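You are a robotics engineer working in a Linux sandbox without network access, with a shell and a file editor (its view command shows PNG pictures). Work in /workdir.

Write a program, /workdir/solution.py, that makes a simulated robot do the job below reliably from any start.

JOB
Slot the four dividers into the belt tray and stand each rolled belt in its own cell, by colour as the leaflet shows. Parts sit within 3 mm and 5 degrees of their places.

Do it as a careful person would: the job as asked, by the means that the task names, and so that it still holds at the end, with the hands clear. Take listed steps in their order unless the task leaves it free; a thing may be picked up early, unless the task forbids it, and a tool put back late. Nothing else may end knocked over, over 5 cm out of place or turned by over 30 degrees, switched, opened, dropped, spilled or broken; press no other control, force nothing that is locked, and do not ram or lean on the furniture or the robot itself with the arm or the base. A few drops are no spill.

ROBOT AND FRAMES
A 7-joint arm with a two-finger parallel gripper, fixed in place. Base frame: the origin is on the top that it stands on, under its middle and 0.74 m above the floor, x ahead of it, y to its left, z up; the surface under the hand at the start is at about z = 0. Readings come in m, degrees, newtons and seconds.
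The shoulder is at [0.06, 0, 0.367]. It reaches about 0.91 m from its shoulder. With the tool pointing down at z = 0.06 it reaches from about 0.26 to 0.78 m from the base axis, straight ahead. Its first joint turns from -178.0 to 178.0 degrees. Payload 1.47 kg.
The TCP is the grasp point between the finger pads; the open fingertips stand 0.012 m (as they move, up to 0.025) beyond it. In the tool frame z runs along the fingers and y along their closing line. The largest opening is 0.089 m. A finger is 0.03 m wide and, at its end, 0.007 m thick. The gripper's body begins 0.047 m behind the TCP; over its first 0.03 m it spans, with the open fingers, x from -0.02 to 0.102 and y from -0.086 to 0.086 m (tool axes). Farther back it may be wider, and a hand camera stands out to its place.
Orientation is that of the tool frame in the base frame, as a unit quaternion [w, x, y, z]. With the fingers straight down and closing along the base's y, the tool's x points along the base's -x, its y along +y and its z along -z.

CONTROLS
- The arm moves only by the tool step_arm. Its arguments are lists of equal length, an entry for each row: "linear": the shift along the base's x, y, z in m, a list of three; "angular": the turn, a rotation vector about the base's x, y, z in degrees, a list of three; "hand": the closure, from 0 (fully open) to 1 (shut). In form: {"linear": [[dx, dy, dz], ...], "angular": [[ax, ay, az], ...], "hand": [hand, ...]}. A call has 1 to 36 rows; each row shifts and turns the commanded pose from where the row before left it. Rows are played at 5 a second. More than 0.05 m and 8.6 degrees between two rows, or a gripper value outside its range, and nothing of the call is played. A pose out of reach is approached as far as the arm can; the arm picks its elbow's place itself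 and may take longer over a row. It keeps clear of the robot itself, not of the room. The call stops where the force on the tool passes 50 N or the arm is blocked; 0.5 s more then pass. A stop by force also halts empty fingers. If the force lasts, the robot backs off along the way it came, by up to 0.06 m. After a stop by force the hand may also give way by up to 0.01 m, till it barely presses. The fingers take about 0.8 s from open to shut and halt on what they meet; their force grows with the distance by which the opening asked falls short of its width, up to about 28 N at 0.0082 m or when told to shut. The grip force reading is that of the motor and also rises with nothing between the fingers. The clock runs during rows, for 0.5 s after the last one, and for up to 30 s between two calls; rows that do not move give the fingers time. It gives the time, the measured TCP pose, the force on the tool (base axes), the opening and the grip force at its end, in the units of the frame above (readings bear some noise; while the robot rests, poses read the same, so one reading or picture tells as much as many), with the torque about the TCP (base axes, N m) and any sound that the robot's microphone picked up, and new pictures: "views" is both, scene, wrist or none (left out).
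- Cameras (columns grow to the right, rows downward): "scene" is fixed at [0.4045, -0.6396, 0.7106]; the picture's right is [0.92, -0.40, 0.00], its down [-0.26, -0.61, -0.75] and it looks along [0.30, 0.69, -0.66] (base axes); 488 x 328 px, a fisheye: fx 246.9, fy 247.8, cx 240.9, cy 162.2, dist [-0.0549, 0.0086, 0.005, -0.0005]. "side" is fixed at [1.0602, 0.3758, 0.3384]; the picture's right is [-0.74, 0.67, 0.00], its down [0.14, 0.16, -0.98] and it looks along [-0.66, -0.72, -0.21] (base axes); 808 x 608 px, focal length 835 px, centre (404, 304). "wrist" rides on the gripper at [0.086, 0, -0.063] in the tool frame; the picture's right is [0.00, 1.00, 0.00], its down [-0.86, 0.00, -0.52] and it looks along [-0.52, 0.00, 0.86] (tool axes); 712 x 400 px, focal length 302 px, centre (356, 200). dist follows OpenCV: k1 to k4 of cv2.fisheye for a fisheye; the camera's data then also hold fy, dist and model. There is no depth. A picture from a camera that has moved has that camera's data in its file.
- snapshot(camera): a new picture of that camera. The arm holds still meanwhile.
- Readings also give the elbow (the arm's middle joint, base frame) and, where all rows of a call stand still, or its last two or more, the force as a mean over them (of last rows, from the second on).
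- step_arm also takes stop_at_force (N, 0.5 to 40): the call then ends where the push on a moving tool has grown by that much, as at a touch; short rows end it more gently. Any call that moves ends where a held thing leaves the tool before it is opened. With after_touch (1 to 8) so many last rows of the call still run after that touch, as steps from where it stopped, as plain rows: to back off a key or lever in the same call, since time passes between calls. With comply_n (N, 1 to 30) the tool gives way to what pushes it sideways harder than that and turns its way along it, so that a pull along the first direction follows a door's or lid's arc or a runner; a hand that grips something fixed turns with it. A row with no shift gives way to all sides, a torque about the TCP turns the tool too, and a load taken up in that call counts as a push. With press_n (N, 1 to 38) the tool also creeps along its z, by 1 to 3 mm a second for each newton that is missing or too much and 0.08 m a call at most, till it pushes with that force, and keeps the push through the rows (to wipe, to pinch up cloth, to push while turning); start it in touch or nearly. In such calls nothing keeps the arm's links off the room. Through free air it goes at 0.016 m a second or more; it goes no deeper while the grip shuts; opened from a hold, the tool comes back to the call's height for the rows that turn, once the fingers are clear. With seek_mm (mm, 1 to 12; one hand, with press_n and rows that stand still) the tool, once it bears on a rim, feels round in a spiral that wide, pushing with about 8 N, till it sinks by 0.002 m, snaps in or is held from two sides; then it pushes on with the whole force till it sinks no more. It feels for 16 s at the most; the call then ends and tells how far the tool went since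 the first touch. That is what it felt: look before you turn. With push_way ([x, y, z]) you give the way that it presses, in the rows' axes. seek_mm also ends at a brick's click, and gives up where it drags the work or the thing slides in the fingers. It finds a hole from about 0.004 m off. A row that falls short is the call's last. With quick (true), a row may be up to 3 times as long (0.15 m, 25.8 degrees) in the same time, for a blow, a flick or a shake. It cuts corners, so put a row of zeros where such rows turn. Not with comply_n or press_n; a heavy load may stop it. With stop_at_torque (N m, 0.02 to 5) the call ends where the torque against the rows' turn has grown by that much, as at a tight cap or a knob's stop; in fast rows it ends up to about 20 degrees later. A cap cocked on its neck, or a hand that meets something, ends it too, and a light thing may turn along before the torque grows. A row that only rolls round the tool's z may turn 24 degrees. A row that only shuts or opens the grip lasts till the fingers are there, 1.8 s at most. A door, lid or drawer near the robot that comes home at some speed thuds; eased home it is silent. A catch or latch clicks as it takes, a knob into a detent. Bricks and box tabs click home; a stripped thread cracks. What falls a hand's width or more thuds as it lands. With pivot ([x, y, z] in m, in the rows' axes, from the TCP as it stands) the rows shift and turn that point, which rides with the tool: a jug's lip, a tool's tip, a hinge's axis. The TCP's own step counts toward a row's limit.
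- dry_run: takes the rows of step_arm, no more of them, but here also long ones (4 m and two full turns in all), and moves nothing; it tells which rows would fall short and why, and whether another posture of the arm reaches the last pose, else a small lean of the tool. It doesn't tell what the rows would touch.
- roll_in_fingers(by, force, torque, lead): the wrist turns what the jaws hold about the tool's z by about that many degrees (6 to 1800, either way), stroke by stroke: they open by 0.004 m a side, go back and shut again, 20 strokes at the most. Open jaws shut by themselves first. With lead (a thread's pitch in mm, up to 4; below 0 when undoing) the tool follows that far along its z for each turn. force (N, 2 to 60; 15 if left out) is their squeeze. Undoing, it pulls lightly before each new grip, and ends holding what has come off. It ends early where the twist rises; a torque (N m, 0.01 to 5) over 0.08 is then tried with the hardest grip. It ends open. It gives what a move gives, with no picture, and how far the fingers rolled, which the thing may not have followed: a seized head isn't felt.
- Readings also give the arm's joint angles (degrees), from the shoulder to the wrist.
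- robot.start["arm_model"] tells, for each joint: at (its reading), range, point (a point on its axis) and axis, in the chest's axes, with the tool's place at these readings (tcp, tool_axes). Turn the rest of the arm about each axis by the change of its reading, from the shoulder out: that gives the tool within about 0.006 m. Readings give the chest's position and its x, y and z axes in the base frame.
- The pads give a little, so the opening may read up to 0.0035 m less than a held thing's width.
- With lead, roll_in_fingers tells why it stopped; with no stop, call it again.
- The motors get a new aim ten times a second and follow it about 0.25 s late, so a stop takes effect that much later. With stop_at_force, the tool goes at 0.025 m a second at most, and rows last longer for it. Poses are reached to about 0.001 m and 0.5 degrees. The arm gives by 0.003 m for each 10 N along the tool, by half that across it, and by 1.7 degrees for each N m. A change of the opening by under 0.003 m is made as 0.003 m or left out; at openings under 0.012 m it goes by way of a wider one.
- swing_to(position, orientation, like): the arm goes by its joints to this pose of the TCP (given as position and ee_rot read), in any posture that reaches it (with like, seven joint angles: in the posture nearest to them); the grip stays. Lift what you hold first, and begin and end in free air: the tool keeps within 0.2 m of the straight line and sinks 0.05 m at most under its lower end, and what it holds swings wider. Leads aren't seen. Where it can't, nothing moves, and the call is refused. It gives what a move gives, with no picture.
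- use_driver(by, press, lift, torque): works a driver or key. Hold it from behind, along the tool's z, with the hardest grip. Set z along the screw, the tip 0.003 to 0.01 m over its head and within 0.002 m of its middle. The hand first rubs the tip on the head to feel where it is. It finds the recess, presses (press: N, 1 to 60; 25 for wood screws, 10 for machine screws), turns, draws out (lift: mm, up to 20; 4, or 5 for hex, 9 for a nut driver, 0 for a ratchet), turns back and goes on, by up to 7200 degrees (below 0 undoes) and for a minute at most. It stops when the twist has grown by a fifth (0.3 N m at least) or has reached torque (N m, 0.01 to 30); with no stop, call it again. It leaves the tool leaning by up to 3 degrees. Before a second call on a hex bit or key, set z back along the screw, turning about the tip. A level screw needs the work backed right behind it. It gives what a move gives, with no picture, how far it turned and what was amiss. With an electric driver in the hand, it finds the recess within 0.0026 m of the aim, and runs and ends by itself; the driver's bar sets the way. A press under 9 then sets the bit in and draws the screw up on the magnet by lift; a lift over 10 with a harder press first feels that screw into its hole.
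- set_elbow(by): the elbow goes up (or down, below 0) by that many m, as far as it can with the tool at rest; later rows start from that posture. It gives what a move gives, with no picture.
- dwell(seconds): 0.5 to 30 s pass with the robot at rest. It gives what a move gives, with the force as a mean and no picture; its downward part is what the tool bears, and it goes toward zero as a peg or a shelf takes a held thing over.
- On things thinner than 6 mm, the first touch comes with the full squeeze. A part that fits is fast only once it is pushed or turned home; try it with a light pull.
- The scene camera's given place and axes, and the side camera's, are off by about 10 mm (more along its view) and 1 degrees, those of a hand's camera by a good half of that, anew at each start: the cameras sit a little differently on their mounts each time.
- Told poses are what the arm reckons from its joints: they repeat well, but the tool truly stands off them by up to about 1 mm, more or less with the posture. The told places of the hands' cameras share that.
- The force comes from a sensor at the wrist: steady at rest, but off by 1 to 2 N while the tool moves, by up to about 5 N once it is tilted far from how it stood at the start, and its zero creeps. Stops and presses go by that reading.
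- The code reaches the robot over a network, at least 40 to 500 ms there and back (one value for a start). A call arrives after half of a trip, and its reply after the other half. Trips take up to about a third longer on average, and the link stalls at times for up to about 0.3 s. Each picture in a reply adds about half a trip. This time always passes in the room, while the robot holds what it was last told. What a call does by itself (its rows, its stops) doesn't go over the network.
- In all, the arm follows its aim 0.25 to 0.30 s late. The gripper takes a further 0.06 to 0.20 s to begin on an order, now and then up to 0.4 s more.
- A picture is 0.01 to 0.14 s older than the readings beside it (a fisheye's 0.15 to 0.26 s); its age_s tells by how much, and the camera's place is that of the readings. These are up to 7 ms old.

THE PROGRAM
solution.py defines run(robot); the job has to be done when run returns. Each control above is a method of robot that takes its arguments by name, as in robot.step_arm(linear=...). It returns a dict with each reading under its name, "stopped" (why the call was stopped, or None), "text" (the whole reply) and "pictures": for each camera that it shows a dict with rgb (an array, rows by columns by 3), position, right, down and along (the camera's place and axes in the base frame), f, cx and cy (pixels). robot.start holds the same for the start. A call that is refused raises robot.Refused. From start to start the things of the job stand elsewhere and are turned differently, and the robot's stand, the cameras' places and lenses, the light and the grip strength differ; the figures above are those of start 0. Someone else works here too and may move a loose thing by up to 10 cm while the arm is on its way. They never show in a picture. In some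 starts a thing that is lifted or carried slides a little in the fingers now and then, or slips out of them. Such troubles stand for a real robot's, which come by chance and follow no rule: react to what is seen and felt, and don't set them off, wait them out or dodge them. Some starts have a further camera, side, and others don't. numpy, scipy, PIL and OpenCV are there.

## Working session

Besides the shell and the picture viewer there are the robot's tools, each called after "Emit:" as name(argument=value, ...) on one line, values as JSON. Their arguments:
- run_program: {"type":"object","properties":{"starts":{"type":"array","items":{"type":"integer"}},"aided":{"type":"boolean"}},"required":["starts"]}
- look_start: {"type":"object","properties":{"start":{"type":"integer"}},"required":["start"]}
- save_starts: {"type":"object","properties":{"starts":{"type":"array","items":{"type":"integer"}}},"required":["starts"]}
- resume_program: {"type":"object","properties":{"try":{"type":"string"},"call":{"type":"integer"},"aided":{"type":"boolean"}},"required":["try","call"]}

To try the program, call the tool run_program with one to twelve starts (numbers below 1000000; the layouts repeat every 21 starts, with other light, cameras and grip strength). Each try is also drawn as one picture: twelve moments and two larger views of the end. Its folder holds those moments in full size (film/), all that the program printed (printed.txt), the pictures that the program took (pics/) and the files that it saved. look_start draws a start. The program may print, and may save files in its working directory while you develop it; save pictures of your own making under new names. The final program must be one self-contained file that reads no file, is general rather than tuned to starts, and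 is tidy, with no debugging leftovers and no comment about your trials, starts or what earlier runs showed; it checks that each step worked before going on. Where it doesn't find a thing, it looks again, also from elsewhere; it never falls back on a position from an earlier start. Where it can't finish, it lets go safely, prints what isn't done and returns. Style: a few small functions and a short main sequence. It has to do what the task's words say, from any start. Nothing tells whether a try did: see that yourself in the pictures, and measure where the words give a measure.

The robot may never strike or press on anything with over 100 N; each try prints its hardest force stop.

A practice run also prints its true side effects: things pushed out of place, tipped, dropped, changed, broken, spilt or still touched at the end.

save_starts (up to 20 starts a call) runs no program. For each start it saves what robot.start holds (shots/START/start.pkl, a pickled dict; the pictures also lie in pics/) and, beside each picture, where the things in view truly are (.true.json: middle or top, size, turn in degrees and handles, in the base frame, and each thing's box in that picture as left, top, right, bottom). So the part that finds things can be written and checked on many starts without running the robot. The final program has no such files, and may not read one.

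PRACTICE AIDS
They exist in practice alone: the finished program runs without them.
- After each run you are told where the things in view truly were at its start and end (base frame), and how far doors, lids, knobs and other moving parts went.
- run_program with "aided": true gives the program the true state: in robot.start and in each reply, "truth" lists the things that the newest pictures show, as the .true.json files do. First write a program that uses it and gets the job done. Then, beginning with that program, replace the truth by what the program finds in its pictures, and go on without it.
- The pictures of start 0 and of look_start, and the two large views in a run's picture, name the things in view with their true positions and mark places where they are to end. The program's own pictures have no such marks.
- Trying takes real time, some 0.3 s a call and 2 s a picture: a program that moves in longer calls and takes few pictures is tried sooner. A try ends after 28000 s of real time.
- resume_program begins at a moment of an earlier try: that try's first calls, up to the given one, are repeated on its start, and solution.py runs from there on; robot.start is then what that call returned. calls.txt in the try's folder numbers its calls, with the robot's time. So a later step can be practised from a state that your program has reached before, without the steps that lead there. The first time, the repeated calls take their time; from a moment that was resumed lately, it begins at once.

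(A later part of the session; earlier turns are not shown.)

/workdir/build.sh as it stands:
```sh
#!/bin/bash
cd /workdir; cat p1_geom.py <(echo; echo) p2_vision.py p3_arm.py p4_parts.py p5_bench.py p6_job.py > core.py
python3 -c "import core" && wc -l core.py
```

```bash
cd /workdir; cat p5_bench.py p6_job.py
```

```text
# ---------------------------------------------------------------- the bench

CRUISE = 0.18


class Bench:
    """What is known of the things on the table, and the hand's ways among them."""

    def __init__(self, arm):
        self.arm, self.tray, self.board, self.white = arm, None, None, None
        self.parts = [Divider("long divider", LONG, 0, 0)] + [
            Divider(f"{name} short divider", SHORT, x, 90)
            for name, x in (("left", -PITCH), ("middle", 0), ("right", PITCH))]
        self.held, self.grasp, self.feet = None, None, []

    def blocks(self, without=None):
        blocks = ROBOT_STAND + self.feet + [Block(frame(), (9, 9), 0)]
        if self.tray is not None:
            blocks += [Block(self.tray @ frame(n * (d - TRAY_WALL / 2) + Z * TRAY_TOP),
                             (abs(n) * TRAY_WALL / 2 + t * h)[:2], 0) for n, t, d, h in rectangle_sides(TRAY_HALF)]
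        if self.board is not None:
            blocks += [Block(raised(self.board, BOARD_TOP), BOARD_HALF, 0),
                       Block(leaflet_plane(self.board, -0.006) @ flat(y=0.155), (0.28, 0.16), 0)]
        return blocks + [part for part in self.parts if part.pose is not None and part is not without]

    def has_room(self, hands, points, room, without=None):
        return distance(self.blocks(without), np.vstack([apply(hand, points) for hand in hands])) > room

    def over_tray(self, pose):
        return (abs(apply(inv(self.tray), pose[:3, 3])[:2]) < TRAY_HALF).all()

    def check_grip(self):
        part = self.held
        if part and self.arm.width < part.width - 0.004:
            self.held = None
            raise Trouble(f"the {part.name} slipped out")

    def way_to(self, goal):
        """Up, across and down to the goal, as low as is clear of everything and easy on the wrist."""
        points = hand_points(self.arm.width)
        if self.held:
            points = np.vstack([points, apply(inv(self.grasp), self.held.body())])
        for height in np.arange(CRUISE - 0.08 * bool(self.held), 0.36, 0.02):
            up, over = (raised(hand, max(0, height - hand[2, 3])) for hand in (self.arm.aim, goal))
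            across = [up] + route(up, over)
            if (height > CRUISE - MM or all(in_reach(hand, 10) for hand in across)) and self.has_room(across, points, 0.018):
                break
        return route(self.arm.aim, up) + across[1:] + route(over, goal)

    def travel(self, goals, beyond=None):
        """Go to the first goal that the arm can get to, and from which it could go on; gives its number."""
        arm = self.arm
        if not self.held:
            arm.rise_to(CRUISE)
            arm.raise_elbow()
        for fresh in (abs(arm.reply["joint angles"][4]) > 100, True) if goals else ():
            if fresh:
                arm.unwind(bearing(self.tray))
            for number, goal in enumerate(goals[:6]):
                way = self.way_to(goal)
                if arm.can_follow(way + ([beyond[number]] if beyond else [])):
                    if not arm.play(way):
                        self.check_grip()
                        raise Trouble("the hand was stopped on its way")
                    return number
        raise Trouble("the hand can't get there")

    def look_from(self, hands):
        points = hand_points(self.arm.width)
        self.travel([hand for hand in hands if in_reach(hand, 25) and self.has_room([hand], points, 0.02)])
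        return self.arm.look()

    def look_down_at(self, point, height, yaw=None):
        yaw = yaw_of(self.arm.aim @ FLIP) if yaw is None else yaw
        return self.look_from(camera_on(point, yaw + turn, height + more, tilt) for more in (0, 0.05)
                              for tilt in (31, 15, 45, 0, -15) for turn in (0, -45, 45, -90, 90, -135, 135, 180))

    def look_round(self, point, far):
        """Slanting views of the point from up to three sides."""
        views = []
        for side in bearing(frame(point)) + np.array([-110, 0, 110]):
            with suppress(Trouble):
                views.append(self.look_from(camera_on(point, side + turn, far + more, tilt) for more in (0, 0.05)
                                            for tilt in (0, 12, 55, -15) for turn in (0, -25, 25)))
        return views

    # ---- the tray, the board and the leaflet

    def find_tray(self):
        """Look round until the tray is in view."""
        first = bearing(self.arm.aim if self.tray is None else self.tray)
        for way in wrap(first + np.array([0, 45, -45, 90, -90, 135, -135])).clip(-140, 140):
            self.arm.unwind(way)
            found = search_tray(self.arm.look())
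            if found.quality > 0.55:
                facing = bearing(found.pose) - 90 if self.tray is None else yaw_of(self.tray)
                return self.move_tray(facing_like(on_table(found.pose), facing))
        raise Trouble("the tray isn't to be seen")

    def move_tray(self, pose):
        for part in self.parts:
            if part.pose is not None and self.tray is not None and self.over_tray(part.pose):
                part.pose = pose @ inv(self.tray) @ part.pose
        self.tray = pose

    def track_tray(self, views):
        """Follow a small shift of the tray; a dim view will do to confirm that it stands where it stood."""
        views = [view.without(apply(part.pose, part.body()) for part in self.parts[4:] if part.pose is not None)
                 for view in views]
        found = fit(views, tray_edges, on_table(self.tray), (3, 3, 1, 0, 0, 1), (12, 8, 5, 3, 2))
        if found.quality > 0.45:
            self.move_tray(found.pose)
        return found.quality > (0.25 if gap(found.pose, self.tray)[0] < 0.002 else 0.45)

    def check_tray(self):
        if not self.track_tray([self.look_down_at(self.tray[:3, 3], 0.3)]):
            self.find_tray()

    def calibrate(self):
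        """Find how the camera sits on the hand from views all round the tray; gives the view of the whole board."""
        middle, facing = apply(self.tray, 0.04 * Z), yaw_of(self.tray) + 90
        views = [self.look_down_at(middle, 0.38, facing)]
        nearest = facing + 90 * round(wrap(bearing(self.tray) - facing) / 90)
        for turn, x in ((-90, -0.07), (0, 0), (90, 0.07)):
            spot = apply(self.tray, (x, 0, 0.04))
            views.append(self.look_from(camera_on(spot, nearest + turn, far) for far in (0.21, 0.3)))
        found = fit_mount(views, self.tray)
        if found.quality < 0.7:
            raise Trouble("the views of the tray don't agree")
        self.tray, self.arm.mount = found.pose, inv(views[0].told) @ views[0].pose
        views[0].remount(self.arm.mount)
        return views[0]

    def read_leaflet(self, overview):
        """Find the board and its leaflet, and learn from this which belt goes where."""
        found = search_board(overview)
        if found.quality < 0.3:
            raise Trouble("the board isn't to be seen")
        for turn, x in product((0, 180), (0.135, 0.05, 0.2)):
            self.board = facing_like(found.pose, yaw_of(self.tray) + turn)
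            spot, facing = apply(self.board, (x, 0.177, 0.055)), yaw_of(self.board) - 90
            view = self.look_from(camera_on(spot, facing + way, 0.25) for way in (0, -20, 20, -40, 40, -70, 70))
            panel = search_panel(view, self.board)
            self.white, colours = read_panel(view, panel.pose) if panel.quality > 0.6 else (None, None)
            if colours:
                self.tray = facing_like(self.tray, yaw_of(self.board))
                self.parts[4:] = [Roll(colour, cell) for colour, cell in zip(colours, CELLS) if colour]
                return
        raise Trouble("the leaflet isn't to be read")

    # ---- the parts

    def holes(self, view):
        """The hole of each colour's roll in the view."""
        plane = level_planes(view, BOARD_TOP + ROLL_TALL, 180)[0]
        return {list(HUES)[hue_misfits(ring_colour(view, hole.pose), self.white)[:-1].argmin()]: hole.pose
                for hole in search_holes(view, plane, min(0.55, 2 * view.pose[2, 3]))[::-1]
                if apply(inv(self.board), hole.pose[:3, 3])[1] < BOARD_HALF[1]}

    def scan(self, view):
        """Note the rolls in the view, and search it for any dividers whose place isn't known."""
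        holes = self.holes(view)
        for roll in self.parts[4:]:
            if roll.colour in holes and (roll.pose is None or gap(roll.pose, holes[roll.colour])[0] > 0.015):
                roll.pose = holes[roll.colour]
        view = view.without(apply(self.board, filled(n * (d - 0.005) - t * h + Z * BOARD_TOP, n * d + t * h))
                            for n, t, d, h in rectangle_sides(BOARD_HALF))
        for length in (LONG, SHORT):
            missing = [part for part in self.parts[:4] if part.pose is None and part.length == length]
            fits = [missing[0].near(view, guess.pose) for guess in search_dividers(view, length)] if missing else []
            for found in sorted(fits, key=lambda found: -found.quality):
                if missing and found.quality > 0.62 and self.has_room([found.pose], missing[0].body() * (1, 0, 0), MM):
                    missing.pop(0).pose = found.pose

    def floors(self, pose):
        """The heights of what a part at about this place may stand on."""
        return (TRAY_FLOOR,) if self.over_tray(pose) else (BOARD_TOP, 0)

    def measure_roll(self, view, hole):
        """A roll stands upright, or leans off the board's edge."""
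        shape = roll_top_edges if self.over_tray(hole) else roll_edges
        found = fit_roll(view, hole, shape, [(floor + ROLL_TALL, 0 * Z) for floor in self.floors(hole)], STANDING)
        local = apply(inv(self.board), hole[:3, 3])
        leans = [(0.041, 21 * self.board[:3, :3] @ np.cross(Z, n)) for n, _, d, _ in rectangle_sides(BOARD_HALF)
                 if -0.02 < local @ n - d < 0.045]
        leaning = fit_roll(view, hole, shape, leans, IN_ANY_POSE)
        return leaning if leaning.quality > found.quality and tilt_of(leaning.pose) > 12 else found

    def measure(self, part, view):
        """The pose of a part that stands about where it was, or None."""
        if isinstance(part, Divider):
            found = best_of(part.near(view, raised(on_table(part.pose), floor + TALL))
                            for floor in self.floors(part.pose))
        else:
            hole = self.holes(view).get(part.colour)
            found = best_of([] if hole is None else [self.measure_roll(view, hole)])
        return found.pose if found.quality > 0.55 else None

    def stations(self):
        """Views over the board and the table round it."""
        for x, y, turn in ((-0.22, -0.08, 0), (0.22, -0.08, 0), (0, 0, 0), (-0.3, -0.05, 90), (0.25, -0.05, 90),
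                           (0, -0.2, 90)):
            yield self.look_down_at(apply(self.board, (x, y, 0.04)), 0.3, yaw_of(self.board) + 90 + turn)

    def take_stock(self, overview):
        self.scan(overview)
        stations = self.stations()
        for _ in range(2):
            if any(part.pose is None for part in self.parts):
                self.scan(next(stations))
        self.feet = [Block(raised(on_table(part.pose), FOOT_TOP), (part.length / 2 - 0.015, 0.012), 0)
                     for part in self.parts[:4] if part.pose is not None]

    def confirm(self, part):
        """Look closely at where the part was last seen; True if it is there or thereabouts."""
        for _ in range(3):
            if part.pose is None:
                return False
            last = part.pose
            view = self.look_down_at(last[:3, 3], 0.19)
            part.pose = self.measure(part, view)
            if part.pose is not None and gap(last, part.pose)[0] < 0.03:
                return True
            self.scan(view)
        return False

    def locate(self, part):
        stations = self.stations()
        while not self.confirm(part):
            view = next(stations, None)
            if view is None:
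                raise Trouble(f"the {part.name} isn't to be seen")
            self.scan(view)


# ---------------------------------------------------------------- the job

HOVER = 0.05
SPARE_SPOTS = ([(x, y, BOARD_TOP) for x, y in ((0, 0.068), (0, 0.125), (0.21, 0.07), (-0.22, -0.06), (0.22, -0.04))]
               + [(x, -0.2, 0) for x in (0, -0.1, 0.1, -0.2, 0.2)])
NUDGES = MM * np.array([(0, 0), (0, 0), (0.7, 0), (-0.7, 0)])


def above(part_pose, grasp):
    return part_pose @ flat(z=HOVER) @ grasp


def spare_places(bench, part):
    """Free places on the table where the part can be stood, in several turns."""
    places = [bench.board @ flat(x, y, z + part.tall, yaw) for (x, y, z), yaw in product(SPARE_SPOTS, range(0, 360, 90))]
    return [place for place in places if bench.has_room([place], part.body() * (1, 1, 0) - Z * 0.01, 0.008, part)]


def plans(bench, part):
    """Grips that take the part to its seat, then those that take it to a spare place, each with that place."""
    points = np.vstack([hand_points(part.width), hand_points(part.opening)])

    def works(pose, hand):
        return in_reach(pose @ hand) and in_reach(above(pose, hand)) and bench.has_room([pose @ hand], points, MM, part)

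    def cost(grip):
        return grip.cost + 60 * max(0, 0.17 - posture(part.pose @ grip.lean @ grip.hand)[0])

    grips = sorted((grip for grip in part.grips() if works(part.pose @ grip.lean, grip.hand)), key=cost)
    found = []
    for places, most in (([raised(bench.tray @ seat, part.drop) for seat in part.seats], 4), (spare_places(bench, part), 8)):
        for grip in grips:
            if len(found) < most and all(gap(grip.lean @ grip.hand, other.lean @ other.hand)[1] > 14 for other, _ in found):
                handiest = sorted(places, key=lambda place: abs(twist(place @ grip.hand)))
                found += islice(((grip, place) for place in handiest if works(place, grip.hand)), 1)
    return found


def pick_up(bench, part):
    """Take the part and lift it; gives where it is to go."""
    arm = bench.arm
    arm.grip(part.opening)
    bench.locate(part)
    options = plans(bench, part)
    options = options[part.misses % max(1, len(options)):]
    grip, place = options[bench.travel([above(part.pose @ grip.lean, grip.hand) for grip, _ in options],
                                       [part.pose @ grip.lean @ grip.hand for grip, _ in options])]
    found = part.near(arm.look(), part.pose)
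    if found.quality < 0.45:
        raise Trouble(f"the {part.name} has moved")
    part.pose = found.pose
    hover, hand = above(part.pose @ grip.lean, grip.hand), part.pose @ grip.lean @ grip.hand
    arm.move(hover)
    reached = arm.move(hand, 0.005, stop_at_force=6)
    if reached:
        arm.grip(0)
    if not reached or not -0.004 < arm.width - part.width < 0.008:
        arm.grip(part.opening)
        arm.move(hover)
        part.misses += 1
        raise Trouble(f"the fingers missed the {part.name}")
    bench.held, bench.grasp, part.pose = part, grip.hand, None
    arm.move(hover, 0.01)
    bench.check_grip()
    return place


def sight_in(bench, part, place):
    """Hover over the place and measure the held part and the tray; gives the hand's pose for setting it down."""
    arm, seat = bench.arm, inv(bench.tray) @ place
    for _ in range(2):
        views = []
        for back in part.backs:
            hover = flat(*-back * heading(yaw_of(place @ bench.grasp @ FLIP))) @ above(place, bench.grasp)
            arm.move(hover, 0.02) if np.less(gap(arm.aim, hover), (0.05, 15)).all() else bench.travel([hover])
            views.append(arm.look())
        bench.check_grip()
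        found = part.in_hand(views, bench.grasp)
        if found.quality < 0.4:
            continue
        bench.grasp = inv(found.pose)
        if not bench.over_tray(place):
            return place @ bench.grasp
        if bench.track_tray([view.without([apply(view.tool @ found.pose, part.body())]) for view in views]):
            return bench.tray @ seat @ bench.grasp
    raise Trouble(f"the {part.name} and the tray aren't to be seen together")


def slot_in(bench, divider, place):
    """Lower the divider into its grooves, feeling for them, and press it home."""
    arm, seat = bench.arm, inv(bench.tray) @ place
    for nudge in NUDGES:
        goal = sight_in(bench, divider, bench.tray @ seat)
        goal = goal @ inv(bench.grasp) @ flat(*nudge) @ bench.grasp
        arm.settle(raised(goal, TALL + 0.008))
        goal = frame(arm.aim[:3, 3] - raised(goal, TALL + 0.008)[:3, 3]) @ goal
        if arm.move(raised(goal, TALL - 0.004), 0.0015, stop_at_force=3):
            arm.move(raised(goal, -0.003), 0.002, stop_at_force=8)
            if arm.tool[2, 3] < goal[2, 3] + 0.007:
                return
        arm.rise_to(goal[2, 3] + HOVER, 0.01)
    raise Trouble(f"the {divider.name} doesn't go in")


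def set_down(bench, part, place):
    """Lower the part until it stands, or until the fingertips are just over the tray's rim."""
    arm, seat = bench.arm, inv(bench.tray) @ place @ flat(z=-part.drop * bench.over_tray(place), yaw=-part.release_turn)
    for _ in range(3):
        goal = sight_in(bench, part, bench.tray @ seat)
        lowest = apply(goal, hand_points(part.width))[:, 2].min()
        goal = raised(goal, max(-MM, TRAY_TOP + MM - lowest) if bench.over_tray(place) else -MM)
        arm.move(raised(goal, 0.035))
        arm.move(raised(goal, 0.008), 0.005, stop_at_force=4) and arm.move(goal, 0.002, stop_at_force=4)
        if arm.tool[2, 3] < goal[2, 3] + 0.006:
            return
        arm.rise_to(goal[2, 3] + HOVER, 0.01)
    raise Trouble(f"the {part.name} doesn't go down")


def let_go(bench):
    arm, part = bench.arm, bench.held
    arm.grip(part.opening)
    bench.held, part.pose = None, arm.tool @ inv(bench.grasp)
    arm.move(raised(arm.aim, HOVER), 0.015)


def lay_aside(bench):
    """Put down what is held: at a spare place if the hand gets there, else on what lies under it."""
    arm = bench.arm
    with suppress(Trouble):
        bench.travel([hand for hand in (above(place, bench.grasp) for place in spare_places(bench, bench.held))
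                      if in_reach(hand)])
    arm.move(raised(arm.aim, bench.held.tall - (arm.aim @ inv(bench.grasp))[2, 3]), 0.005, stop_at_force=10)
    let_go(bench)


def is_home(bench, part, within=(0.002, 3.3)):
    return part.pose is not None and np.less(gap(part.pose, part.seat_like(part.pose, bench.tray)), within).all()


def inspect(bench, parts):
    """Measure the tray and these parts in it from two sides."""
    spot = apply(bench.tray, TRAY_TOP * Z)
    facing = yaw_of(bench.tray) + 45 + 90 * round(wrap(bearing(bench.tray) - yaw_of(bench.tray) - 90) / 90)
    views = [bench.look_from(camera_on(spot, facing + turn, far, tilt) for far in (0.22, 0.28) for tilt in (20, 0, 31))
             for turn in (0, 90)]
    if not bench.track_tray(views):
        bench.find_tray()
        raise Trouble("the tray has moved")
    for part in parts:
        if part.pose is not None:
            shape = roll_top_edges if isinstance(part, Roll) else part.edges
            found = fit(views, shape, part.pose, part.in_cell, (6, 4, 3, 2, 2))
            part.pose = found.pose if found.quality > 0.4 else None


def put_home(bench, part):
    """Take the part to its seat, or on its way there, and see where it has come to stand."""
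    arm = bench.arm
    try:
        place = pick_up(bench, part)
        (slot_in if isinstance(part, Divider) and bench.over_tray(place) else set_down)(bench, part, place)
    except Trouble:
        if bench.held:
            lay_aside(bench)
            bench.check_tray()
        raise
    let_go(bench)
    view = arm.look()
    if bench.over_tray(place):
        bench.track_tray([view])
    part.pose = bench.measure(part, view)
    if not is_home(bench, part, (0.003, 6)):
        raise Trouble(f"the {part.name} isn't in its place yet")


def persist(step, *arguments, tries=8):
    for remaining in reversed(range(tries)):
        try:
            return step(*arguments)
        except Trouble as trouble:
            if not remaining:
                raise
            print(f"Going on, as {trouble}.")


def fill(bench, parts):
    """Put these parts home, again if need be, until they are seen to sit right."""
    for _ in range(4):
        for part in parts:
            if not is_home(bench, part):
                persist(put_home, bench, part)
        persist(inspect, bench, parts, tries=3)
        if all(is_home(bench, part) for part in parts):
            return
    raise Trouble("not all parts sit right")


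def survey(bench):
    bench.find_tray()
    overview = bench.calibrate()
    bench.read_leaflet(overview)
    bench.take_stock(overview)


def run(robot):
    bench = Bench(Arm(robot))
    try:
        persist(survey, bench, tries=3)
        fill(bench, bench.parts[:1])
        fill(bench, bench.parts[:4])
        fill(bench, bench.parts)
    except Trouble as trouble:
        left = [part.name for part in bench.parts if not is_home(bench, part)] + ["belts"] * (len(bench.parts) == 4)
        print(f"Stopped, as {trouble}. Not done: {', '.join(left)}.")
    bench.arm.rise_to(CRUISE)
```

```bash
cd /workdir; cat solution.py devrun.py hooks.py rec.py exp_drop.py; cat ed.py off.py; ls runs | tail -30; nproc; free -g
```

```text
import sys; sys.path.insert(0,'/workdir')
from devrun import run
"""Runs core.run with a trace of the main steps in trace.txt and all calls in log.pkl."""
import sys, time, pickle, traceback, functools, shutil
sys.path.insert(0,'/workdir')
import numpy as np, core as C
from rec import Recorder
np.set_printoptions(suppress=True,precision=2,linewidth=200)
def P(p):
    return 'None' if p is None else '[%.1f %.1f %.1f y%.1f t%.1f]'%(*(p[:3,3]*1000),C.yaw_of(p),C.tilt_of(p))
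def H(p): return P(p@C.FLIP)
def run(robot):
    r=Recorder(robot); out=open('trace.txt','w'); S={'b':None}; t0=time.process_time(); shutil.copy('/workdir/core.py','core_used.py')
    def say(*a):
        b=S['b']; print('%3d %5.0fs'%(len(r.log)-1,b.arm.reply['time_s'] if b else 0),*a,file=out,flush=True)
    def rel(p): 
        b=S['b']; return P(None if p is None else C.inv(b.tray)@p)
    def hook(owner,name,after=None,before=None):
        f=getattr(owner,name)
        @functools.wraps(f)
        def g(*a,**k):
            if before: before(*a,**k)
            try: v=f(*a,**k)
            except C.Trouble as e:
                if not getattr(e,'said',0): say('  TROUBLE in',name,':',e); e.said=1
                raise
            if after: after(v,*a,**k)
            return v
        setattr(owner,name,g)
    hook(C.Bench,'__init__',lambda v,b,*a:S.update(b=b))
    exec(open('/workdir/hooks.py').read(),dict(globals(),**locals()))
    extra=open('/workdir/extra.txt').read().split()
    for f in extra: exec(open('/workdir/'+f).read(),dict(globals(),**locals()))
    try: C.run(r)
    except BaseException: traceback.print_exc(file=out); print("dev stop",sys.exc_info()[0].__name__,sys.exc_info()[1])
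    finally:
        say('cpu %.0f'%(time.process_time()-t0)); r.save(); out.close()
B=C.Bench
hook(B,'find_tray',lambda v,b:say('find_tray',P(b.tray)))
hook(B,'calibrate',lambda v,b:say('calibrate',P(b.tray),b.arm.mount[:3,3]*1000,C.turn_of(b.arm.mount)))
hook(B,'read_leaflet',lambda v,b,*a:say('leaflet',rel(b.board),[p.name[:3] for p in b.parts[4:]]))
hook(B,'scan',lambda v,b,*a:say('scan',*[p.name[:3]+('-' if p.pose is None else str((C.apply(C.inv(b.tray),p.pose[:3,3])[:2]*1000).astype(int))) for p in b.parts]))
hook(B,'measure',lambda v,b,p,*a:say('  measure',p.name,rel(v),'q%.2f'%S['q']))
hook(B,'track_tray',lambda v,b,*a:say('  tray',v,P(b.tray),'q%.2f'%S['q']))
hook(B,'travel',lambda v,b,*a:v and say('  travel took option',v))
hook(C,'fit',lambda v,*a:S.update(q=v.quality))
hook(C,'best_of',lambda v,*a:S.update(q=v.quality))
hook(C,'put_home',None,lambda b,p:say('== PART',p.name))
def _g(v,b,p):
    say('  plans',len(v),*['(%.1f %s l%.0f %s)'%(g.cost,H(g.hand),C.tilt_of(g.lean),'seat' if b.over_tray(pl) else 'spare') for g,pl in v[:2]])
hook(C,'plans',_g)
hook(C.Arm,'unwind',lambda v,a,w:say('  unwind',a.reply['joint angles']))
hook(C,'pick_up',lambda v,b,p:say('  picked w',b.arm.width,b.arm.reply['ft_force'],b.arm.reply['joint angles']))
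def _h(v,p,view,grasp):
    d=grasp@v.pose; say('  in_hand d',d[:3,3]*1000,C.turn_of(d),'q%.2f'%v.quality)
hook(C.Part,'in_hand',_h)
hook(C.Arm,'settle',lambda v,a,g:say('  settle',(a.tool-g)[:3,3]*1000))
def _p(v,a,poses,**k):
    if not v or 'stop_at_force' in k: say('    play',v,k.get('stop_at_force',''),'dz %.1f'%((a.tool-poses[-1])[2,3]*1000),a.reply['ft_force'],a.reply['ft_torque'],(a.reply['stopped'] or '')[:50] or ('' if v else 'SHORT'))
hook(C.Arm,'play',_p)
hook(C,'sight_in'); hook(C,'slot_in'); hook(C,'set_down'); hook(B,'locate')
def _i(v,b,parts):
    for p in parts:
        if p.pose is None: say('  inspect',p.name,'NONE'); continue
        seat=min(p.seats,key=lambda s:C.gap(b.tray@s,p.pose)[1]); d=C.inv(b.tray@seat)@p.pose
        say('  inspect',p.name,d[:3,3]*1000,C.turn_of(d),'ok' if C.is_home(b,p) else 'OFF')
hook(C,'inspect',_i)
hook(C,'put_home')
def _n(v,p,view,guess):
    if sys._getframe(2).f_code.co_name=='pick_up': d=C.inv(guess)@v.pose; say('  hover d',d[:3,3]*1000,C.turn_of(d),'q%.2f'%v.quality)
hook(C.Part,'near',_n)
hook(C,'lay_aside',None,lambda b:say('  LAY ASIDE'))
hook(B,'check_grip')
import pickle, time, os, json, numpy as np
class Budget(BaseException): pass
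class Recorder:
    """Wraps the robot and keeps every call and reply. drop_at: path length after which the held thing is let fall."""
    def __init__(s, robot, most=1300):
        s._r=robot; s.start=robot.start; s.Refused=robot.Refused; s.log=[('start',{},robot.start)]; s.most=most; s.t0=time.time()
        s.drop_at=None; s.width=0; s.shut=False
    def raw(s,name,**k):
        if len(s.log)>s.most or time.time()-s.t0>2400: raise Budget()
        r=getattr(s._r,name)(**k); s.log.append((name,k,r)); s.width=r.get('gripper_width',s.width)
        if name=='step_arm': s.shut=k['hand'][-1]==1
        return r
    def __getattr__(s,name):
        def call(**k):
            if name=='step_arm' and s.drop_at is not None and s.shut and s.width>0.003 and k['hand'][0]==1:
                run=np.cumsum(np.linalg.norm(k['linear'],axis=1))
                if run[-1]>s.drop_at:
                    n=int(np.argmax(run>s.drop_at)); s.drop_at=None; o=round(1-(s.width+0.02)/0.0888,3)
                    lin=(k['linear']+[[0,0,0]]*3)[:n+3]; ang=(k['angular']+[[0,0,0]]*3)[:n+3]
                    s.raw(name,linear=lin[-36:],angular=ang[-36:],hand=([1]*n+[o]*3)[-36:],views='none')
                    r=dict(s.raw(name,linear=[[0,0,0]],angular=[[0,0,0]],hand=[1],views='none')); r['stopped']='stopped in row 1: the held thing left the tool (dev)'
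                    return r
                s.drop_at-=run[-1]
            return s.raw(name,**k)
        return call
    def save(s): pickle.dump(s.log,open('log.pkl','wb'))
# dev hook: let parts fall on their way, photograph them, go on without them
import os
start=int(os.getcwd().split('start')[-1]); rng=np.random.default_rng(start)
kind=C.Divider if start<130 else C.Roll
gone=set(); home0=C.is_home; put0=C.put_home
C.is_home=lambda b,p,*a: p in gone or home0(b,p,*a)
def put(b,p):
    if isinstance(p,kind) and not hasattr(p,'tried') and (rng.random()<0.85 if 'long' not in p.name else start%4==0):
        total=np.linalg.norm((p.pose-b.tray@p.seats[0])[:2,3])+0.06
        r.drop_at=rng.uniform(0.05,total); say('  will drop after',round(r.drop_at,3),'of',round(total,3))
    p.tried=1; old=None if p.pose is None else p.pose[:3,3].copy()
    known=[(q.name,q.pose) for q in b.parts if q is not p]
    try: put0(b,p)
    except C.Trouble as e:
        if 'slipped' not in str(e): raise
        gone.add(p); tool=b.arm.tool; b.arm.grip(0.061); spot=tool[:3,3]*(1,1,0)+0.02*C.Z
        v=b.look_down_at(spot,0.3); key='long' if 'long' in p.name else 'short' if 'short' in p.name else p.colour
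        ts=[t for t in b.arm.reply['truth'] if key in t['name'] and not any(np.linalg.norm(np.array(t['centre'][:2])-q[:2,3])<0.004 for n,q in known if q is not None) and not any(np.linalg.norm(np.array(t['centre'])-c)<0.003 for c in fallen)]
        if not ts: say('  DROPPED',p.name,'not in view'); return
        t=ts[0]; fallen.append(np.array(t['centre'])); first=b.arm.reply
        say('  DROPPED',p.name,'from',rel(tool@C.FLIP),'to',(C.apply(C.inv(b.tray),t['centre'])*1000).round(),'yaw',C.wrap(t['yaw']-C.yaw_of(b.tray)).round(),'tilt',t['tilt'],t.get('foot_top_z'))
        n0=len(r.log); b.look_round(np.array(t['centre'])+rng.normal(size=3)*0.006,0.26 if key=='long' else 0.2)
        cases.append(dict(name=p.name,truth=t,first=first,views=[x[2] for x in r.log[n0:] if x[2].get('pictures')],known=known,tray=b.tray,board=b.board,white=b.white,mount=b.arm.mount,spot=spot,others=list(fallen[:-1])))
        pickle.dump(cases,open('cases.pkl','wb'))
        if kind is C.Divider and (key=='long' or (abs(C.apply(C.inv(b.tray),t['centre'])[0])<0.15)): raise Stop()
    finally: r.drop_at=None
class Stop(BaseException): pass
cases=[]; fallen=[]
C.put_home=put
C.inspect=lambda b,parts:None
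if kind is C.Divider:
    fill0=C.fill; C.fill=lambda b,parts: fill0(b,parts[:4])
def sub(f,a,b):
    s=open(f).read(); assert s.count(a)==1,(f,a,s.count(a)); open(f,'w').write(s.replace(a,b))
def between(f,a,b,new):
    s=open(f).read(); assert s.count(a)==1,(f,a,s.count(a)); i=s.index(a); j=s.index(b,i+1) if b else len(s); open(f,'w').write(s[:i]+new+s[j:])
import pickle,sys,time
from core import *
from PIL import Image
np.set_printoptions(suppress=True,precision=2,linewidth=200)
def tagged(run):
    log=pickle.load(open(f'/workdir/runs/{run}/log.pkl','rb'))
    truth={}
    for n,k,r in log:
        for t in r.get('truth',[]): truth[t['name'] if t['name']!='short divider' else 's%.2f%.2f'%tuple(t['centre'][:2])]=t
    return [(r['tag'],r) for n,k,r in log if r.get('tag')],truth
def draw(view,items,scale=1):
    im=view.rgb.copy(); im[view.free==0]=im[view.free==0]*0.6+[0,0,100]
    im=cv2.resize(im.clip(0,255).astype(np.uint8),None,fx=scale,fy=scale,interpolation=cv2.INTER_CUBIC)
    for shape,pose in items:
        e=shape(apply(inv(pose),view.pose[:3,3]))
        for u in (view.pixels(apply(pose,e.at))+0.5)*scale-0.5:
            if abs(u).max()<1e4: cv2.circle(im,tuple(np.round(u).astype(int)),0 if scale<2 else 1,(0,255,0),-1)
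    return im
def sheet(ims,n,name='a'):
    ims=list(ims)
    while len(ims)%n: ims.append(0*ims[0])
    Image.fromarray(np.vstack([np.hstack(ims[i:i+n]) for i in range(0,len(ims),n)])).save(f'/workdir/v/{name}.png')
def err(pose,t):
    return np.r_[(pose[:2,3]-t['centre'][:2])*1000,wrap(2*(yaw_of(pose)-t['yaw']))/2]
import re,glob,os
def load(run):
    log=pickle.load(open(f'/workdir/runs/{run}/log.pkl','rb'))
    m=[l for l in open(f'/workdir/runs/{run}/trace.txt') if ' calibrate [' in l]
    M=frame()
    if m:
        a,b=[np.array(x.split(),float) for x in re.findall(r'\[([^\]]*)\]',m[-1])[1:3]]; M=frame(a*MM,b)
    return log,M
def thing(r,name): return [t for t in r['truth'] if name in t['name']]
def roll_pose(t): return flat(*t['centre'][:2],round(t['centre'][2]+0.0172,3),t['yaw'])@flat(-0.002,0.0008)
def crop(v,items,point,half=70,scale=3):
    im=draw(v,items,scale); u=(v.pixels(point)*scale).astype(int); h=half*scale
    im=cv2.copyMakeBorder(im,h,h,h,h,0); u=u.clip(0,np.array([712,400])*scale)
    return im[u[1]:u[1]+2*h,u[0]:u[0]+2*h]
013_start13
013_start14
013_start15
013_start16
013_start17
013_start18
013_start7
013_start9
014_start100
014_start101
014_start102
014_start103
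014_start104
014_start110
014_start111
014_start112
014_start113
014_start114
015_start120
015_start121
015_start122
015_start123
015_start124
015_start125
015_start126
015_start129
015_start131
015_start135
015_start137
015_start147
2
               total        used        free      shared  buff/cache   available
Mem:               3           0           3           0           0           3
Swap:              0           0           0
```

```bash
cd /workdir; grep -l "slipped" runs/*/trace.txt; grep -h -B6 -A6 "slipped" runs/01[0-3]*/trace.txt | cut -c1-220 | head -60
```

```text
runs/009_start1/trace.txt
runs/012_start11/trace.txt
runs/012_start12/trace.txt
runs/014_start100/trace.txt
runs/014_start101/trace.txt
runs/014_start102/trace.txt
runs/014_start103/trace.txt
runs/014_start104/trace.txt
runs/014_start110/trace.txt
runs/014_start111/trace.txt
runs/014_start112/trace.txt
runs/014_start113/trace.txt
runs/014_start114/trace.txt
runs/015_start120/trace.txt
runs/015_start121/trace.txt
runs/015_start122/trace.txt
runs/015_start123/trace.txt
runs/015_start124/trace.txt
runs/015_start125/trace.txt
runs/015_start126/trace.txt
runs/015_start129/trace.txt
runs/015_start131/trace.txt
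runs/015_start135/trace.txt
runs/015_start137/trace.txt
runs/015_start147/trace.txt
129   225s   hover d [-0.27 -0.17  0.  ] [ 0.    0.   -0.04] q0.96
131   229s     play True 6 dz 0.1 [0.8, -0.1, 0.4] [0.04, 0.12, -0.03] 
133   232s   picked w 0.0059 [0.3, 0.0, -0.6] [-19.4, 64.9, -5.1, 56.5, -12.1, 53.7, 75.7]
136   236s     play False  dz 73.3 [0.9, -0.3, 0.1] [0.05, 0.15, -0.03] stopped in row 7: the held thing left the tool; th
136   236s   TROUBLE in travel : the hand was stopped on its way
136   236s == PART middle short divider
136   236s   TROUBLE in sight_in : the middle short divider slipped out
136   236s == PART middle short divider
140   241s scan lon[0 0] lef[-68   0] mid[-195   63] rig[-190   89] pur[205  35] bro[-313  -50] red[200 125] yel[240 -54] whi[306 150] gre[289  35] blu[-199  -49]
143   250s   measure middle short divider [-196.9 61.0 39.0 y-89.4 t0.0] q0.80
143   250s   plans 0
144   252s   TROUBLE in travel : the hand can't get there
144   252s == PART middle short divider
--
298   465s   measure yellow belt [240.2 -50.7 46.0 y-82.6 t0.0] q0.93
298   465s   plans 8 (0.0 [0.0 0.0 14.1 y-26.0 t0.0] l0 seat) (0.3 [0.0 0.0 14.1 y-41.0 t0.0] l0 seat)
302   470s   hover d [ 0.16  0.07 -0.12] [-0.05 -0.02  0.04] q0.82
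304   474s     play True 6 dz 0.0 [0.0, -0.5, 0.3] [0.09, 0.01, 0.01] 
306   478s     play False  dz 0.3 [0.0, -0.4, -0.2] [0.06, 0.0, 0.01] stopped in row 5: the held thing left the tool; th
306   478s   picked w 0.0348 [0.0, -0.4, -0.2] [-64.7, -12.8, 8.2, 176.6, 6.7, 15.9, -134.5]
306   478s   TROUBLE in sight_in : the yellow belt slipped out
306   478s == PART yellow belt
311   487s scan lon[1 0] lef[-68   0] mid[0 0] rig[68  0] pur[-103   33] bro[-34  34] red[34 33] yel- whi[284 131] gre[302  22] blu[-229  -35]
317   496s scan lon[1 0] lef[-68   0] mid[0 0] rig[68  0] pur[-103   33] bro[-34  34] red[34 33] yel[242 -48] whi[284 131] gre[302  22] blu[-229  -35]
323   502s   measure yellow belt [242.0 -49.4 46.0 y-81.0 t0.0] q0.92
323   502s   plans 8 (0.0 [0.0 0.0 14.1 y-26.0 t0.0] l0 seat) (0.3 [0.0 0.0 14.1 y-41.0 t0.0] l0 seat)
335   514s   unwind [-35.5, -23.5, 0.4, 137.0, 0.1, 41.3, -0.3]
```

```bash
cd /workdir; : > extra.txt; cp solution.py dev_solution.py; ./build.sh; cp core.py solution.py; cp core.py core_016.py
```

```text
1205 core.py
```

Emit:
run_program(starts=[200,201,209,210])

```text
start 200: the program ran to its end; ended at 470 s after 227 calls; force stops 0; side effects: none; picture: runs/016_start200/film.png
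truly, at the start (base frame, m): long divider middle [0.42, -0.395, 0.025], turned 180.0 degrees; short divider middle [0.61, -0.345, 0.025], turned -90.0 degrees; short divider middle [0.66, -0.345, 0.025], turned -90.0 degrees; short divider middle [0.71, -0.345, 0.025], turned -90.0 degrees; purple belt roll middle [0.215, -0.288, 0.029], turned 120.0 degrees; brown belt roll middle [0.733, -0.208, 0.029], turned -66.0 degrees; red belt roll middle [0.22, -0.378, 0.029], turned 114.0 degrees; yellow belt roll middle [0.181, -0.198, 0.029], turned 97.0 degrees; blue belt roll middle [0.619, -0.203, 0.029], turned 132.0 degrees; green belt roll middle [0.129, -0.288, 0.029], turned 140.0 degrees; white belt roll middle [0.114, -0.403, 0.029], turned 123.0 degrees; belt tray middle [0.42, -0.255, 0.028], turned 180.0 degrees; belt board middle [0.42, -0.29, 0.01], turned 180.0 degrees
truly, at the end (base frame, m): long divider middle [0.42, -0.255, 0.031], turned 180.0 degrees; short divider middle [0.421, -0.256, 0.031], turned 90.0 degrees; short divider middle [0.64, -0.325, 0.019], turned -90.0 degrees; short divider middle [0.489, -0.256, 0.031], turned -90.0 degrees; purple belt roll middle [0.215, -0.288, 0.029], turned 120.0 degrees; brown belt roll middle [0.733, -0.208, 0.029], turned -66.0 degrees; red belt roll middle [0.22, -0.378, 0.029], turned 114.0 degrees; yellow belt roll middle [0.181, -0.198, 0.029], turned 97.0 degrees; blue belt roll middle [0.619, -0.203, 0.029], turned 132.0 degrees; green belt roll middle [0.129, -0.288, 0.029], turned 140.0 degrees; white belt roll middle [0.114, -0.403, 0.029], turned 123.0 degrees
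Going on, as the middle short divider slipped out.
Going on, as the right short divider slipped out.
Going on, as the right short divider isn't to be seen.
Going on, as the hand can't get there.
Going on, as the hand can't get there.
Going on, as the hand can't get there.
Going on, as the hand can't get there.
Going on, as the hand can't get there.
Stopped, as the hand can't get there. Not done: right short divider, purple belt, brown belt, red belt, yellow belt, white belt, green belt, blue belt.

start 201: the program ran to its end; ended at 863 s after 475 calls; force stops 0; side effects: none; picture: runs/016_start201/film.png
truly, at the start (base frame, m): long divider middle [0.42, -0.395, 0.025], turned 180.0 degrees; short divider middle [0.61, -0.345, 0.025], turned -90.0 degrees; short divider middle [0.66, -0.345, 0.025], turned -90.0 degrees; short divider middle [0.71, -0.345, 0.025], turned -90.0 degrees; purple belt roll middle [0.215, -0.288, 0.029], turned 120.0 degrees; brown belt roll middle [0.707, -0.13, 0.025], turned -21.0 degrees; red belt roll middle [0.213, -0.37, 0.029], turned 171.0 degrees; yellow belt roll middle [0.181, -0.198, 0.029], turned 97.0 degrees; blue belt roll middle [0.652, -0.219, 0.029], turned 18.0 degrees; green belt roll middle [0.114, -0.274, 0.029], turned -112.0 degrees; white belt roll middle [0.135, -0.378, 0.029], turned 103.0 degrees; leaflet middle [0.42, -0.535, 0.133], turned -180.0 degrees; belt board middle [0.42, -0.29, 0.01], turned 180.0 degrees; belt tray middle [0.42, -0.255, 0.028], turned 180.0 degrees
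truly, at the end (base frame, m): long divider middle [0.426, -0.255, 0.031], turned 180.0 degrees; short divider middle [0.357, -0.255, 0.031], turned 90.0 degrees; short divider middle [0.427, -0.255, 0.031], turned -90.0 degrees; short divider middle [0.495, -0.255, 0.031], turned -90.0 degrees; purple belt roll middle [0.215, -0.288, 0.029], turned 120.0 degrees; brown belt roll middle [0.707, -0.13, 0.024], turned -21.0 degrees; red belt roll middle [0.213, -0.37, 0.029], turned 171.0 degrees; yellow belt roll middle [0.181, -0.198, 0.029], turned 97.0 degrees; blue belt roll middle [0.652, -0.219, 0.029], turned 18.0 degrees; green belt roll middle [0.115, -0.274, 0.029], turned -112.0 degrees; white belt roll middle [0.136, -0.378, 0.029], turned 103.0 degrees; belt tray middle [0.426, -0.255, 0.028], turned 180.0 degrees; belt board middle [0.42, -0.29, 0.01], turned 180.0 degrees; leaflet middle [0.42, -0.535, 0.133], turned -180.0 degrees
Going on, as the long divider doesn't go in.
Going on, as the long divider doesn't go in.
Going on, as the right short divider isn't in its place yet.
Going on, as the right short divider isn't to be seen.
Going on, as the right short divider isn't to be seen.
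Going on, as the hand can't get there.
Going on, as the hand can't get there.
Going on, as the hand can't get there.
Going on, as the hand can't get there.
Stopped, as the hand can't get there. Not done: right short divider, purple belt, brown belt, red belt, yellow belt, white belt, green belt, blue belt.

start 209: the program ran to its end; ended at 781 s after 460 calls; force stops 0; side effects: none; picture: runs/016_start209/film.png
truly, at the start (base frame, m): long divider middle [0.395, 0.42, 0.025], turned -90.0 degrees; short divider middle [0.345, 0.61, 0.025], turned 0.0 degrees; short divider middle [0.345, 0.66, 0.025], turned 0.0 degrees; short divider middle [0.345, 0.71, 0.025], turned 0.0 degrees; purple belt roll middle [0.288, 0.215, 0.029], turned -150.0 degrees; brown belt roll middle [0.175, 0.7, 0.029], turned 172.0 degrees; red belt roll middle [0.378, 0.22, 0.029], turned -156.0 degrees; yellow belt roll middle [0.213, 0.232, 0.029], turned 83.0 degrees; blue belt roll middle [0.163, 0.623, 0.029], turned 157.0 degrees; green belt roll middle [0.288, 0.129, 0.029], turned -130.0 degrees; white belt roll middle [0.38, 0.106, 0.029], turned -168.0 degrees; leaflet middle [0.535, 0.42, 0.133], turned -90.0 degrees; belt tray middle [0.255, 0.42, 0.028], turned -90.0 degrees; belt board middle [0.29, 0.42, 0.01], turned -90.0 degrees
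truly, at the end (base frame, m): long divider middle [0.255, 0.42, 0.031], turned -90.0 degrees; short divider middle [0.256, 0.421, 0.031], turned 0.0 degrees; short divider middle [0.255, 0.352, 0.031], turned 0.0 degrees; short divider middle [0.256, 0.489, 0.031], turned 0.0 degrees; purple belt roll middle [0.288, 0.523, 0.035], turned -150.0 degrees; brown belt roll middle [0.288, 0.454, 0.035], turned -150.0 degrees; red belt roll middle [0.288, 0.385, 0.035], turned -150.0 degrees; yellow belt roll middle [0.287, 0.317, 0.035], turned -150.0 degrees; blue belt roll middle [0.219, 0.524, 0.035], turned -153.0 degrees; green belt roll middle [0.218, 0.454, 0.035], turned -153.0 degrees; white belt roll middle [0.218, 0.386, 0.035], turned -153.0 degrees; belt tray middle [0.255, 0.42, 0.028], turned -90.0 degrees; belt board middle [0.29, 0.42, 0.01], turned -90.0 degrees; leaflet middle [0.535, 0.42, 0.133], turned -90.0 degrees
Going on, as the blue belt slipped out.
Going on, as the hand can't get there.
Going on, as the hand can't get there.
Going on, as the hand can't get there.
Going on, as the hand can't get there.
Going on, as the hand can't get there.
Going on, as the hand can't get there.
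Going on, as the hand can't get there.
Stopped, as the hand can't get there. Not done: .

start 210: the program ran to its end; ended at 558 s after 353 calls; force stops 0; side effects: none; picture: runs/016_start210/film.png
truly, at the start (base frame, m): long divider middle [0.42, -0.395, 0.025], turned 180.0 degrees; short divider middle [0.61, -0.345, 0.025], turned -90.0 degrees; short divider middle [0.66, -0.345, 0.025], turned -90.0 degrees; short divider middle [0.71, -0.345, 0.025], turned -90.0 degrees; purple belt roll middle [0.215, -0.288, 0.029], turned 120.0 degrees; brown belt roll middle [0.715, -0.181, 0.029], turned 24.0 degrees; red belt roll middle [0.238, -0.387, 0.029], turned -169.0 degrees; yellow belt roll middle [0.181, -0.198, 0.029], turned 97.0 degrees; blue belt roll middle [0.611, -0.168, 0.029], turned -173.0 degrees; green belt roll middle [0.105, -0.299, 0.029], turned 130.0 degrees; white belt roll middle [0.135, -0.398, 0.029], turned -110.0 degrees; belt tray middle [0.42, -0.255, 0.028], turned 180.0 degrees; belt board middle [0.42, -0.29, 0.01], turned 180.0 degrees
truly, at the end (base frame, m): long divider middle [0.42, -0.255, 0.031], turned 180.0 degrees; short divider middle [0.489, -0.256, 0.031], turned 90.0 degrees; short divider middle [0.351, -0.255, 0.031], turned -90.0 degrees; short divider middle [0.42, -0.256, 0.031], turned -90.0 degrees; purple belt roll middle [0.524, -0.288, 0.035], turned 119.0 degrees; brown belt roll middle [0.455, -0.288, 0.035], turned 118.0 degrees; red belt roll middle [0.386, -0.288, 0.035], turned 118.0 degrees; yellow belt roll middle [0.317, -0.288, 0.035], turned 120.0 degrees; blue belt roll middle [0.524, -0.22, 0.035], turned 117.0 degrees; green belt roll middle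 [0.454, -0.219, 0.035], turned 116.0 degrees; white belt roll middle [0.386, -0.22, 0.035], turned 118.0 degrees; belt tray middle [0.42, -0.255, 0.028], turned 180.0 degrees; belt board middle [0.42, -0.29, 0.01], turned 180.0 degrees; leaflet middle [0.42, -0.535, 0.133], turned 180.0 degrees
Going on, as the fingers missed the yellow belt.
Going on, as the fingers missed the yellow belt.
```

```bash
cd /workdir; cat extra.txt; ls runs/016_start200 runs/016_start200/film; ls runs/016_start200/pics | head -5; ls runs/016_start200/pics | wc -l; head -c 1500 runs/016_start200/calls.txt; cmp solution.py core.py && echo same
```

```text
runs/016_start200:
calls.txt
film
film.png
pics
printed.txt
solution.py

runs/016_start200/film:
00_0s.png
01_23s.png
02_57s.png
03_80s.png
04_107s.png
05_136s.png
06_162s.png
07_202s.png
08_258s.png
09_321s.png
10_384s.png
11_470s.png
000_scene.json
000_scene.png
000_side.json
000_side.png
000_wrist.json
88
1 1.0 s step_arm
2 4.5 s swing_to
3 5.7 s step_arm
4 7.5 s dry_run
5 11.7 s step_arm
6 12.8 s step_arm
7 13.4 s dry_run
8 15.8 s step_arm
9 16.9 s step_arm
10 18.4 s step_arm
11 18.8 s dry_run
12 22.6 s step_arm
13 23.7 s step_arm
14 25.1 s step_arm
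15 25.5 s dry_run
16 29.2 s step_arm
17 30.4 s step_arm
18 35.3 s step_arm
19 35.7 s dry_run
20 38.2 s step_arm
21 39.4 s step_arm
22 56.7 s step_arm
23 57.3 s dry_run
24 62.0 s step_arm
25 63.1 s step_arm
26 65.8 s step_arm
27 66.2 s dry_run
28 68.5 s step_arm
29 69.6 s step_arm
30 71.0 s step_arm
31 74.0 s step_arm
32 75.5 s step_arm
33 77.6 s step_arm
34 78.0 s dry_run
35 80.2 s step_arm
36 81.3 s step_arm
37 82.9 s step_arm
38 84.0 s step_arm
39 86.2 s step_arm
40 87.8 s step_arm
41 89.3 s step_arm
42 90.9 s step_arm
43 93.6 s step_arm
44 97.5 s step_arm
45 99.0 s step_arm
46 100.8 s step_arm
47 101.9 s step_arm
48 103.5 s step_arm
49 103.9 s dry_run
50 106.8 s step_arm
51 108.0 s step_arm
52 109.3 s step_arm
53 109.8 s dry_run
54 113.9 s step_arm
55 115.0 s step_arm
56 116.5 s step_arm
57 117.7 s step_arm
58 118.1 s dry_run
59 121.2 s step_arm
60 122.4 s step_arm
61 124.5 s step_arm
62 125.8 s set_elbow
63 127.0 s set_elbow
64 128.2 s set_elbow
65 128.7 s dry_run
66 135.0 s step_arm
67 136.1 s step_arm
68 137.5 s step_arm
69 140.4 s step_arm
70 142.1 s step_arm
71 144.3 s step_arm
72 144.7 s dry_run
73 147.4 s step_arm
74 148.6 s step_arm
75 150.1 s step_arm
76 151.3 s step_arm
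77 153.4 s step_arm
78 154.9 s step_arm
79 157.5same
```

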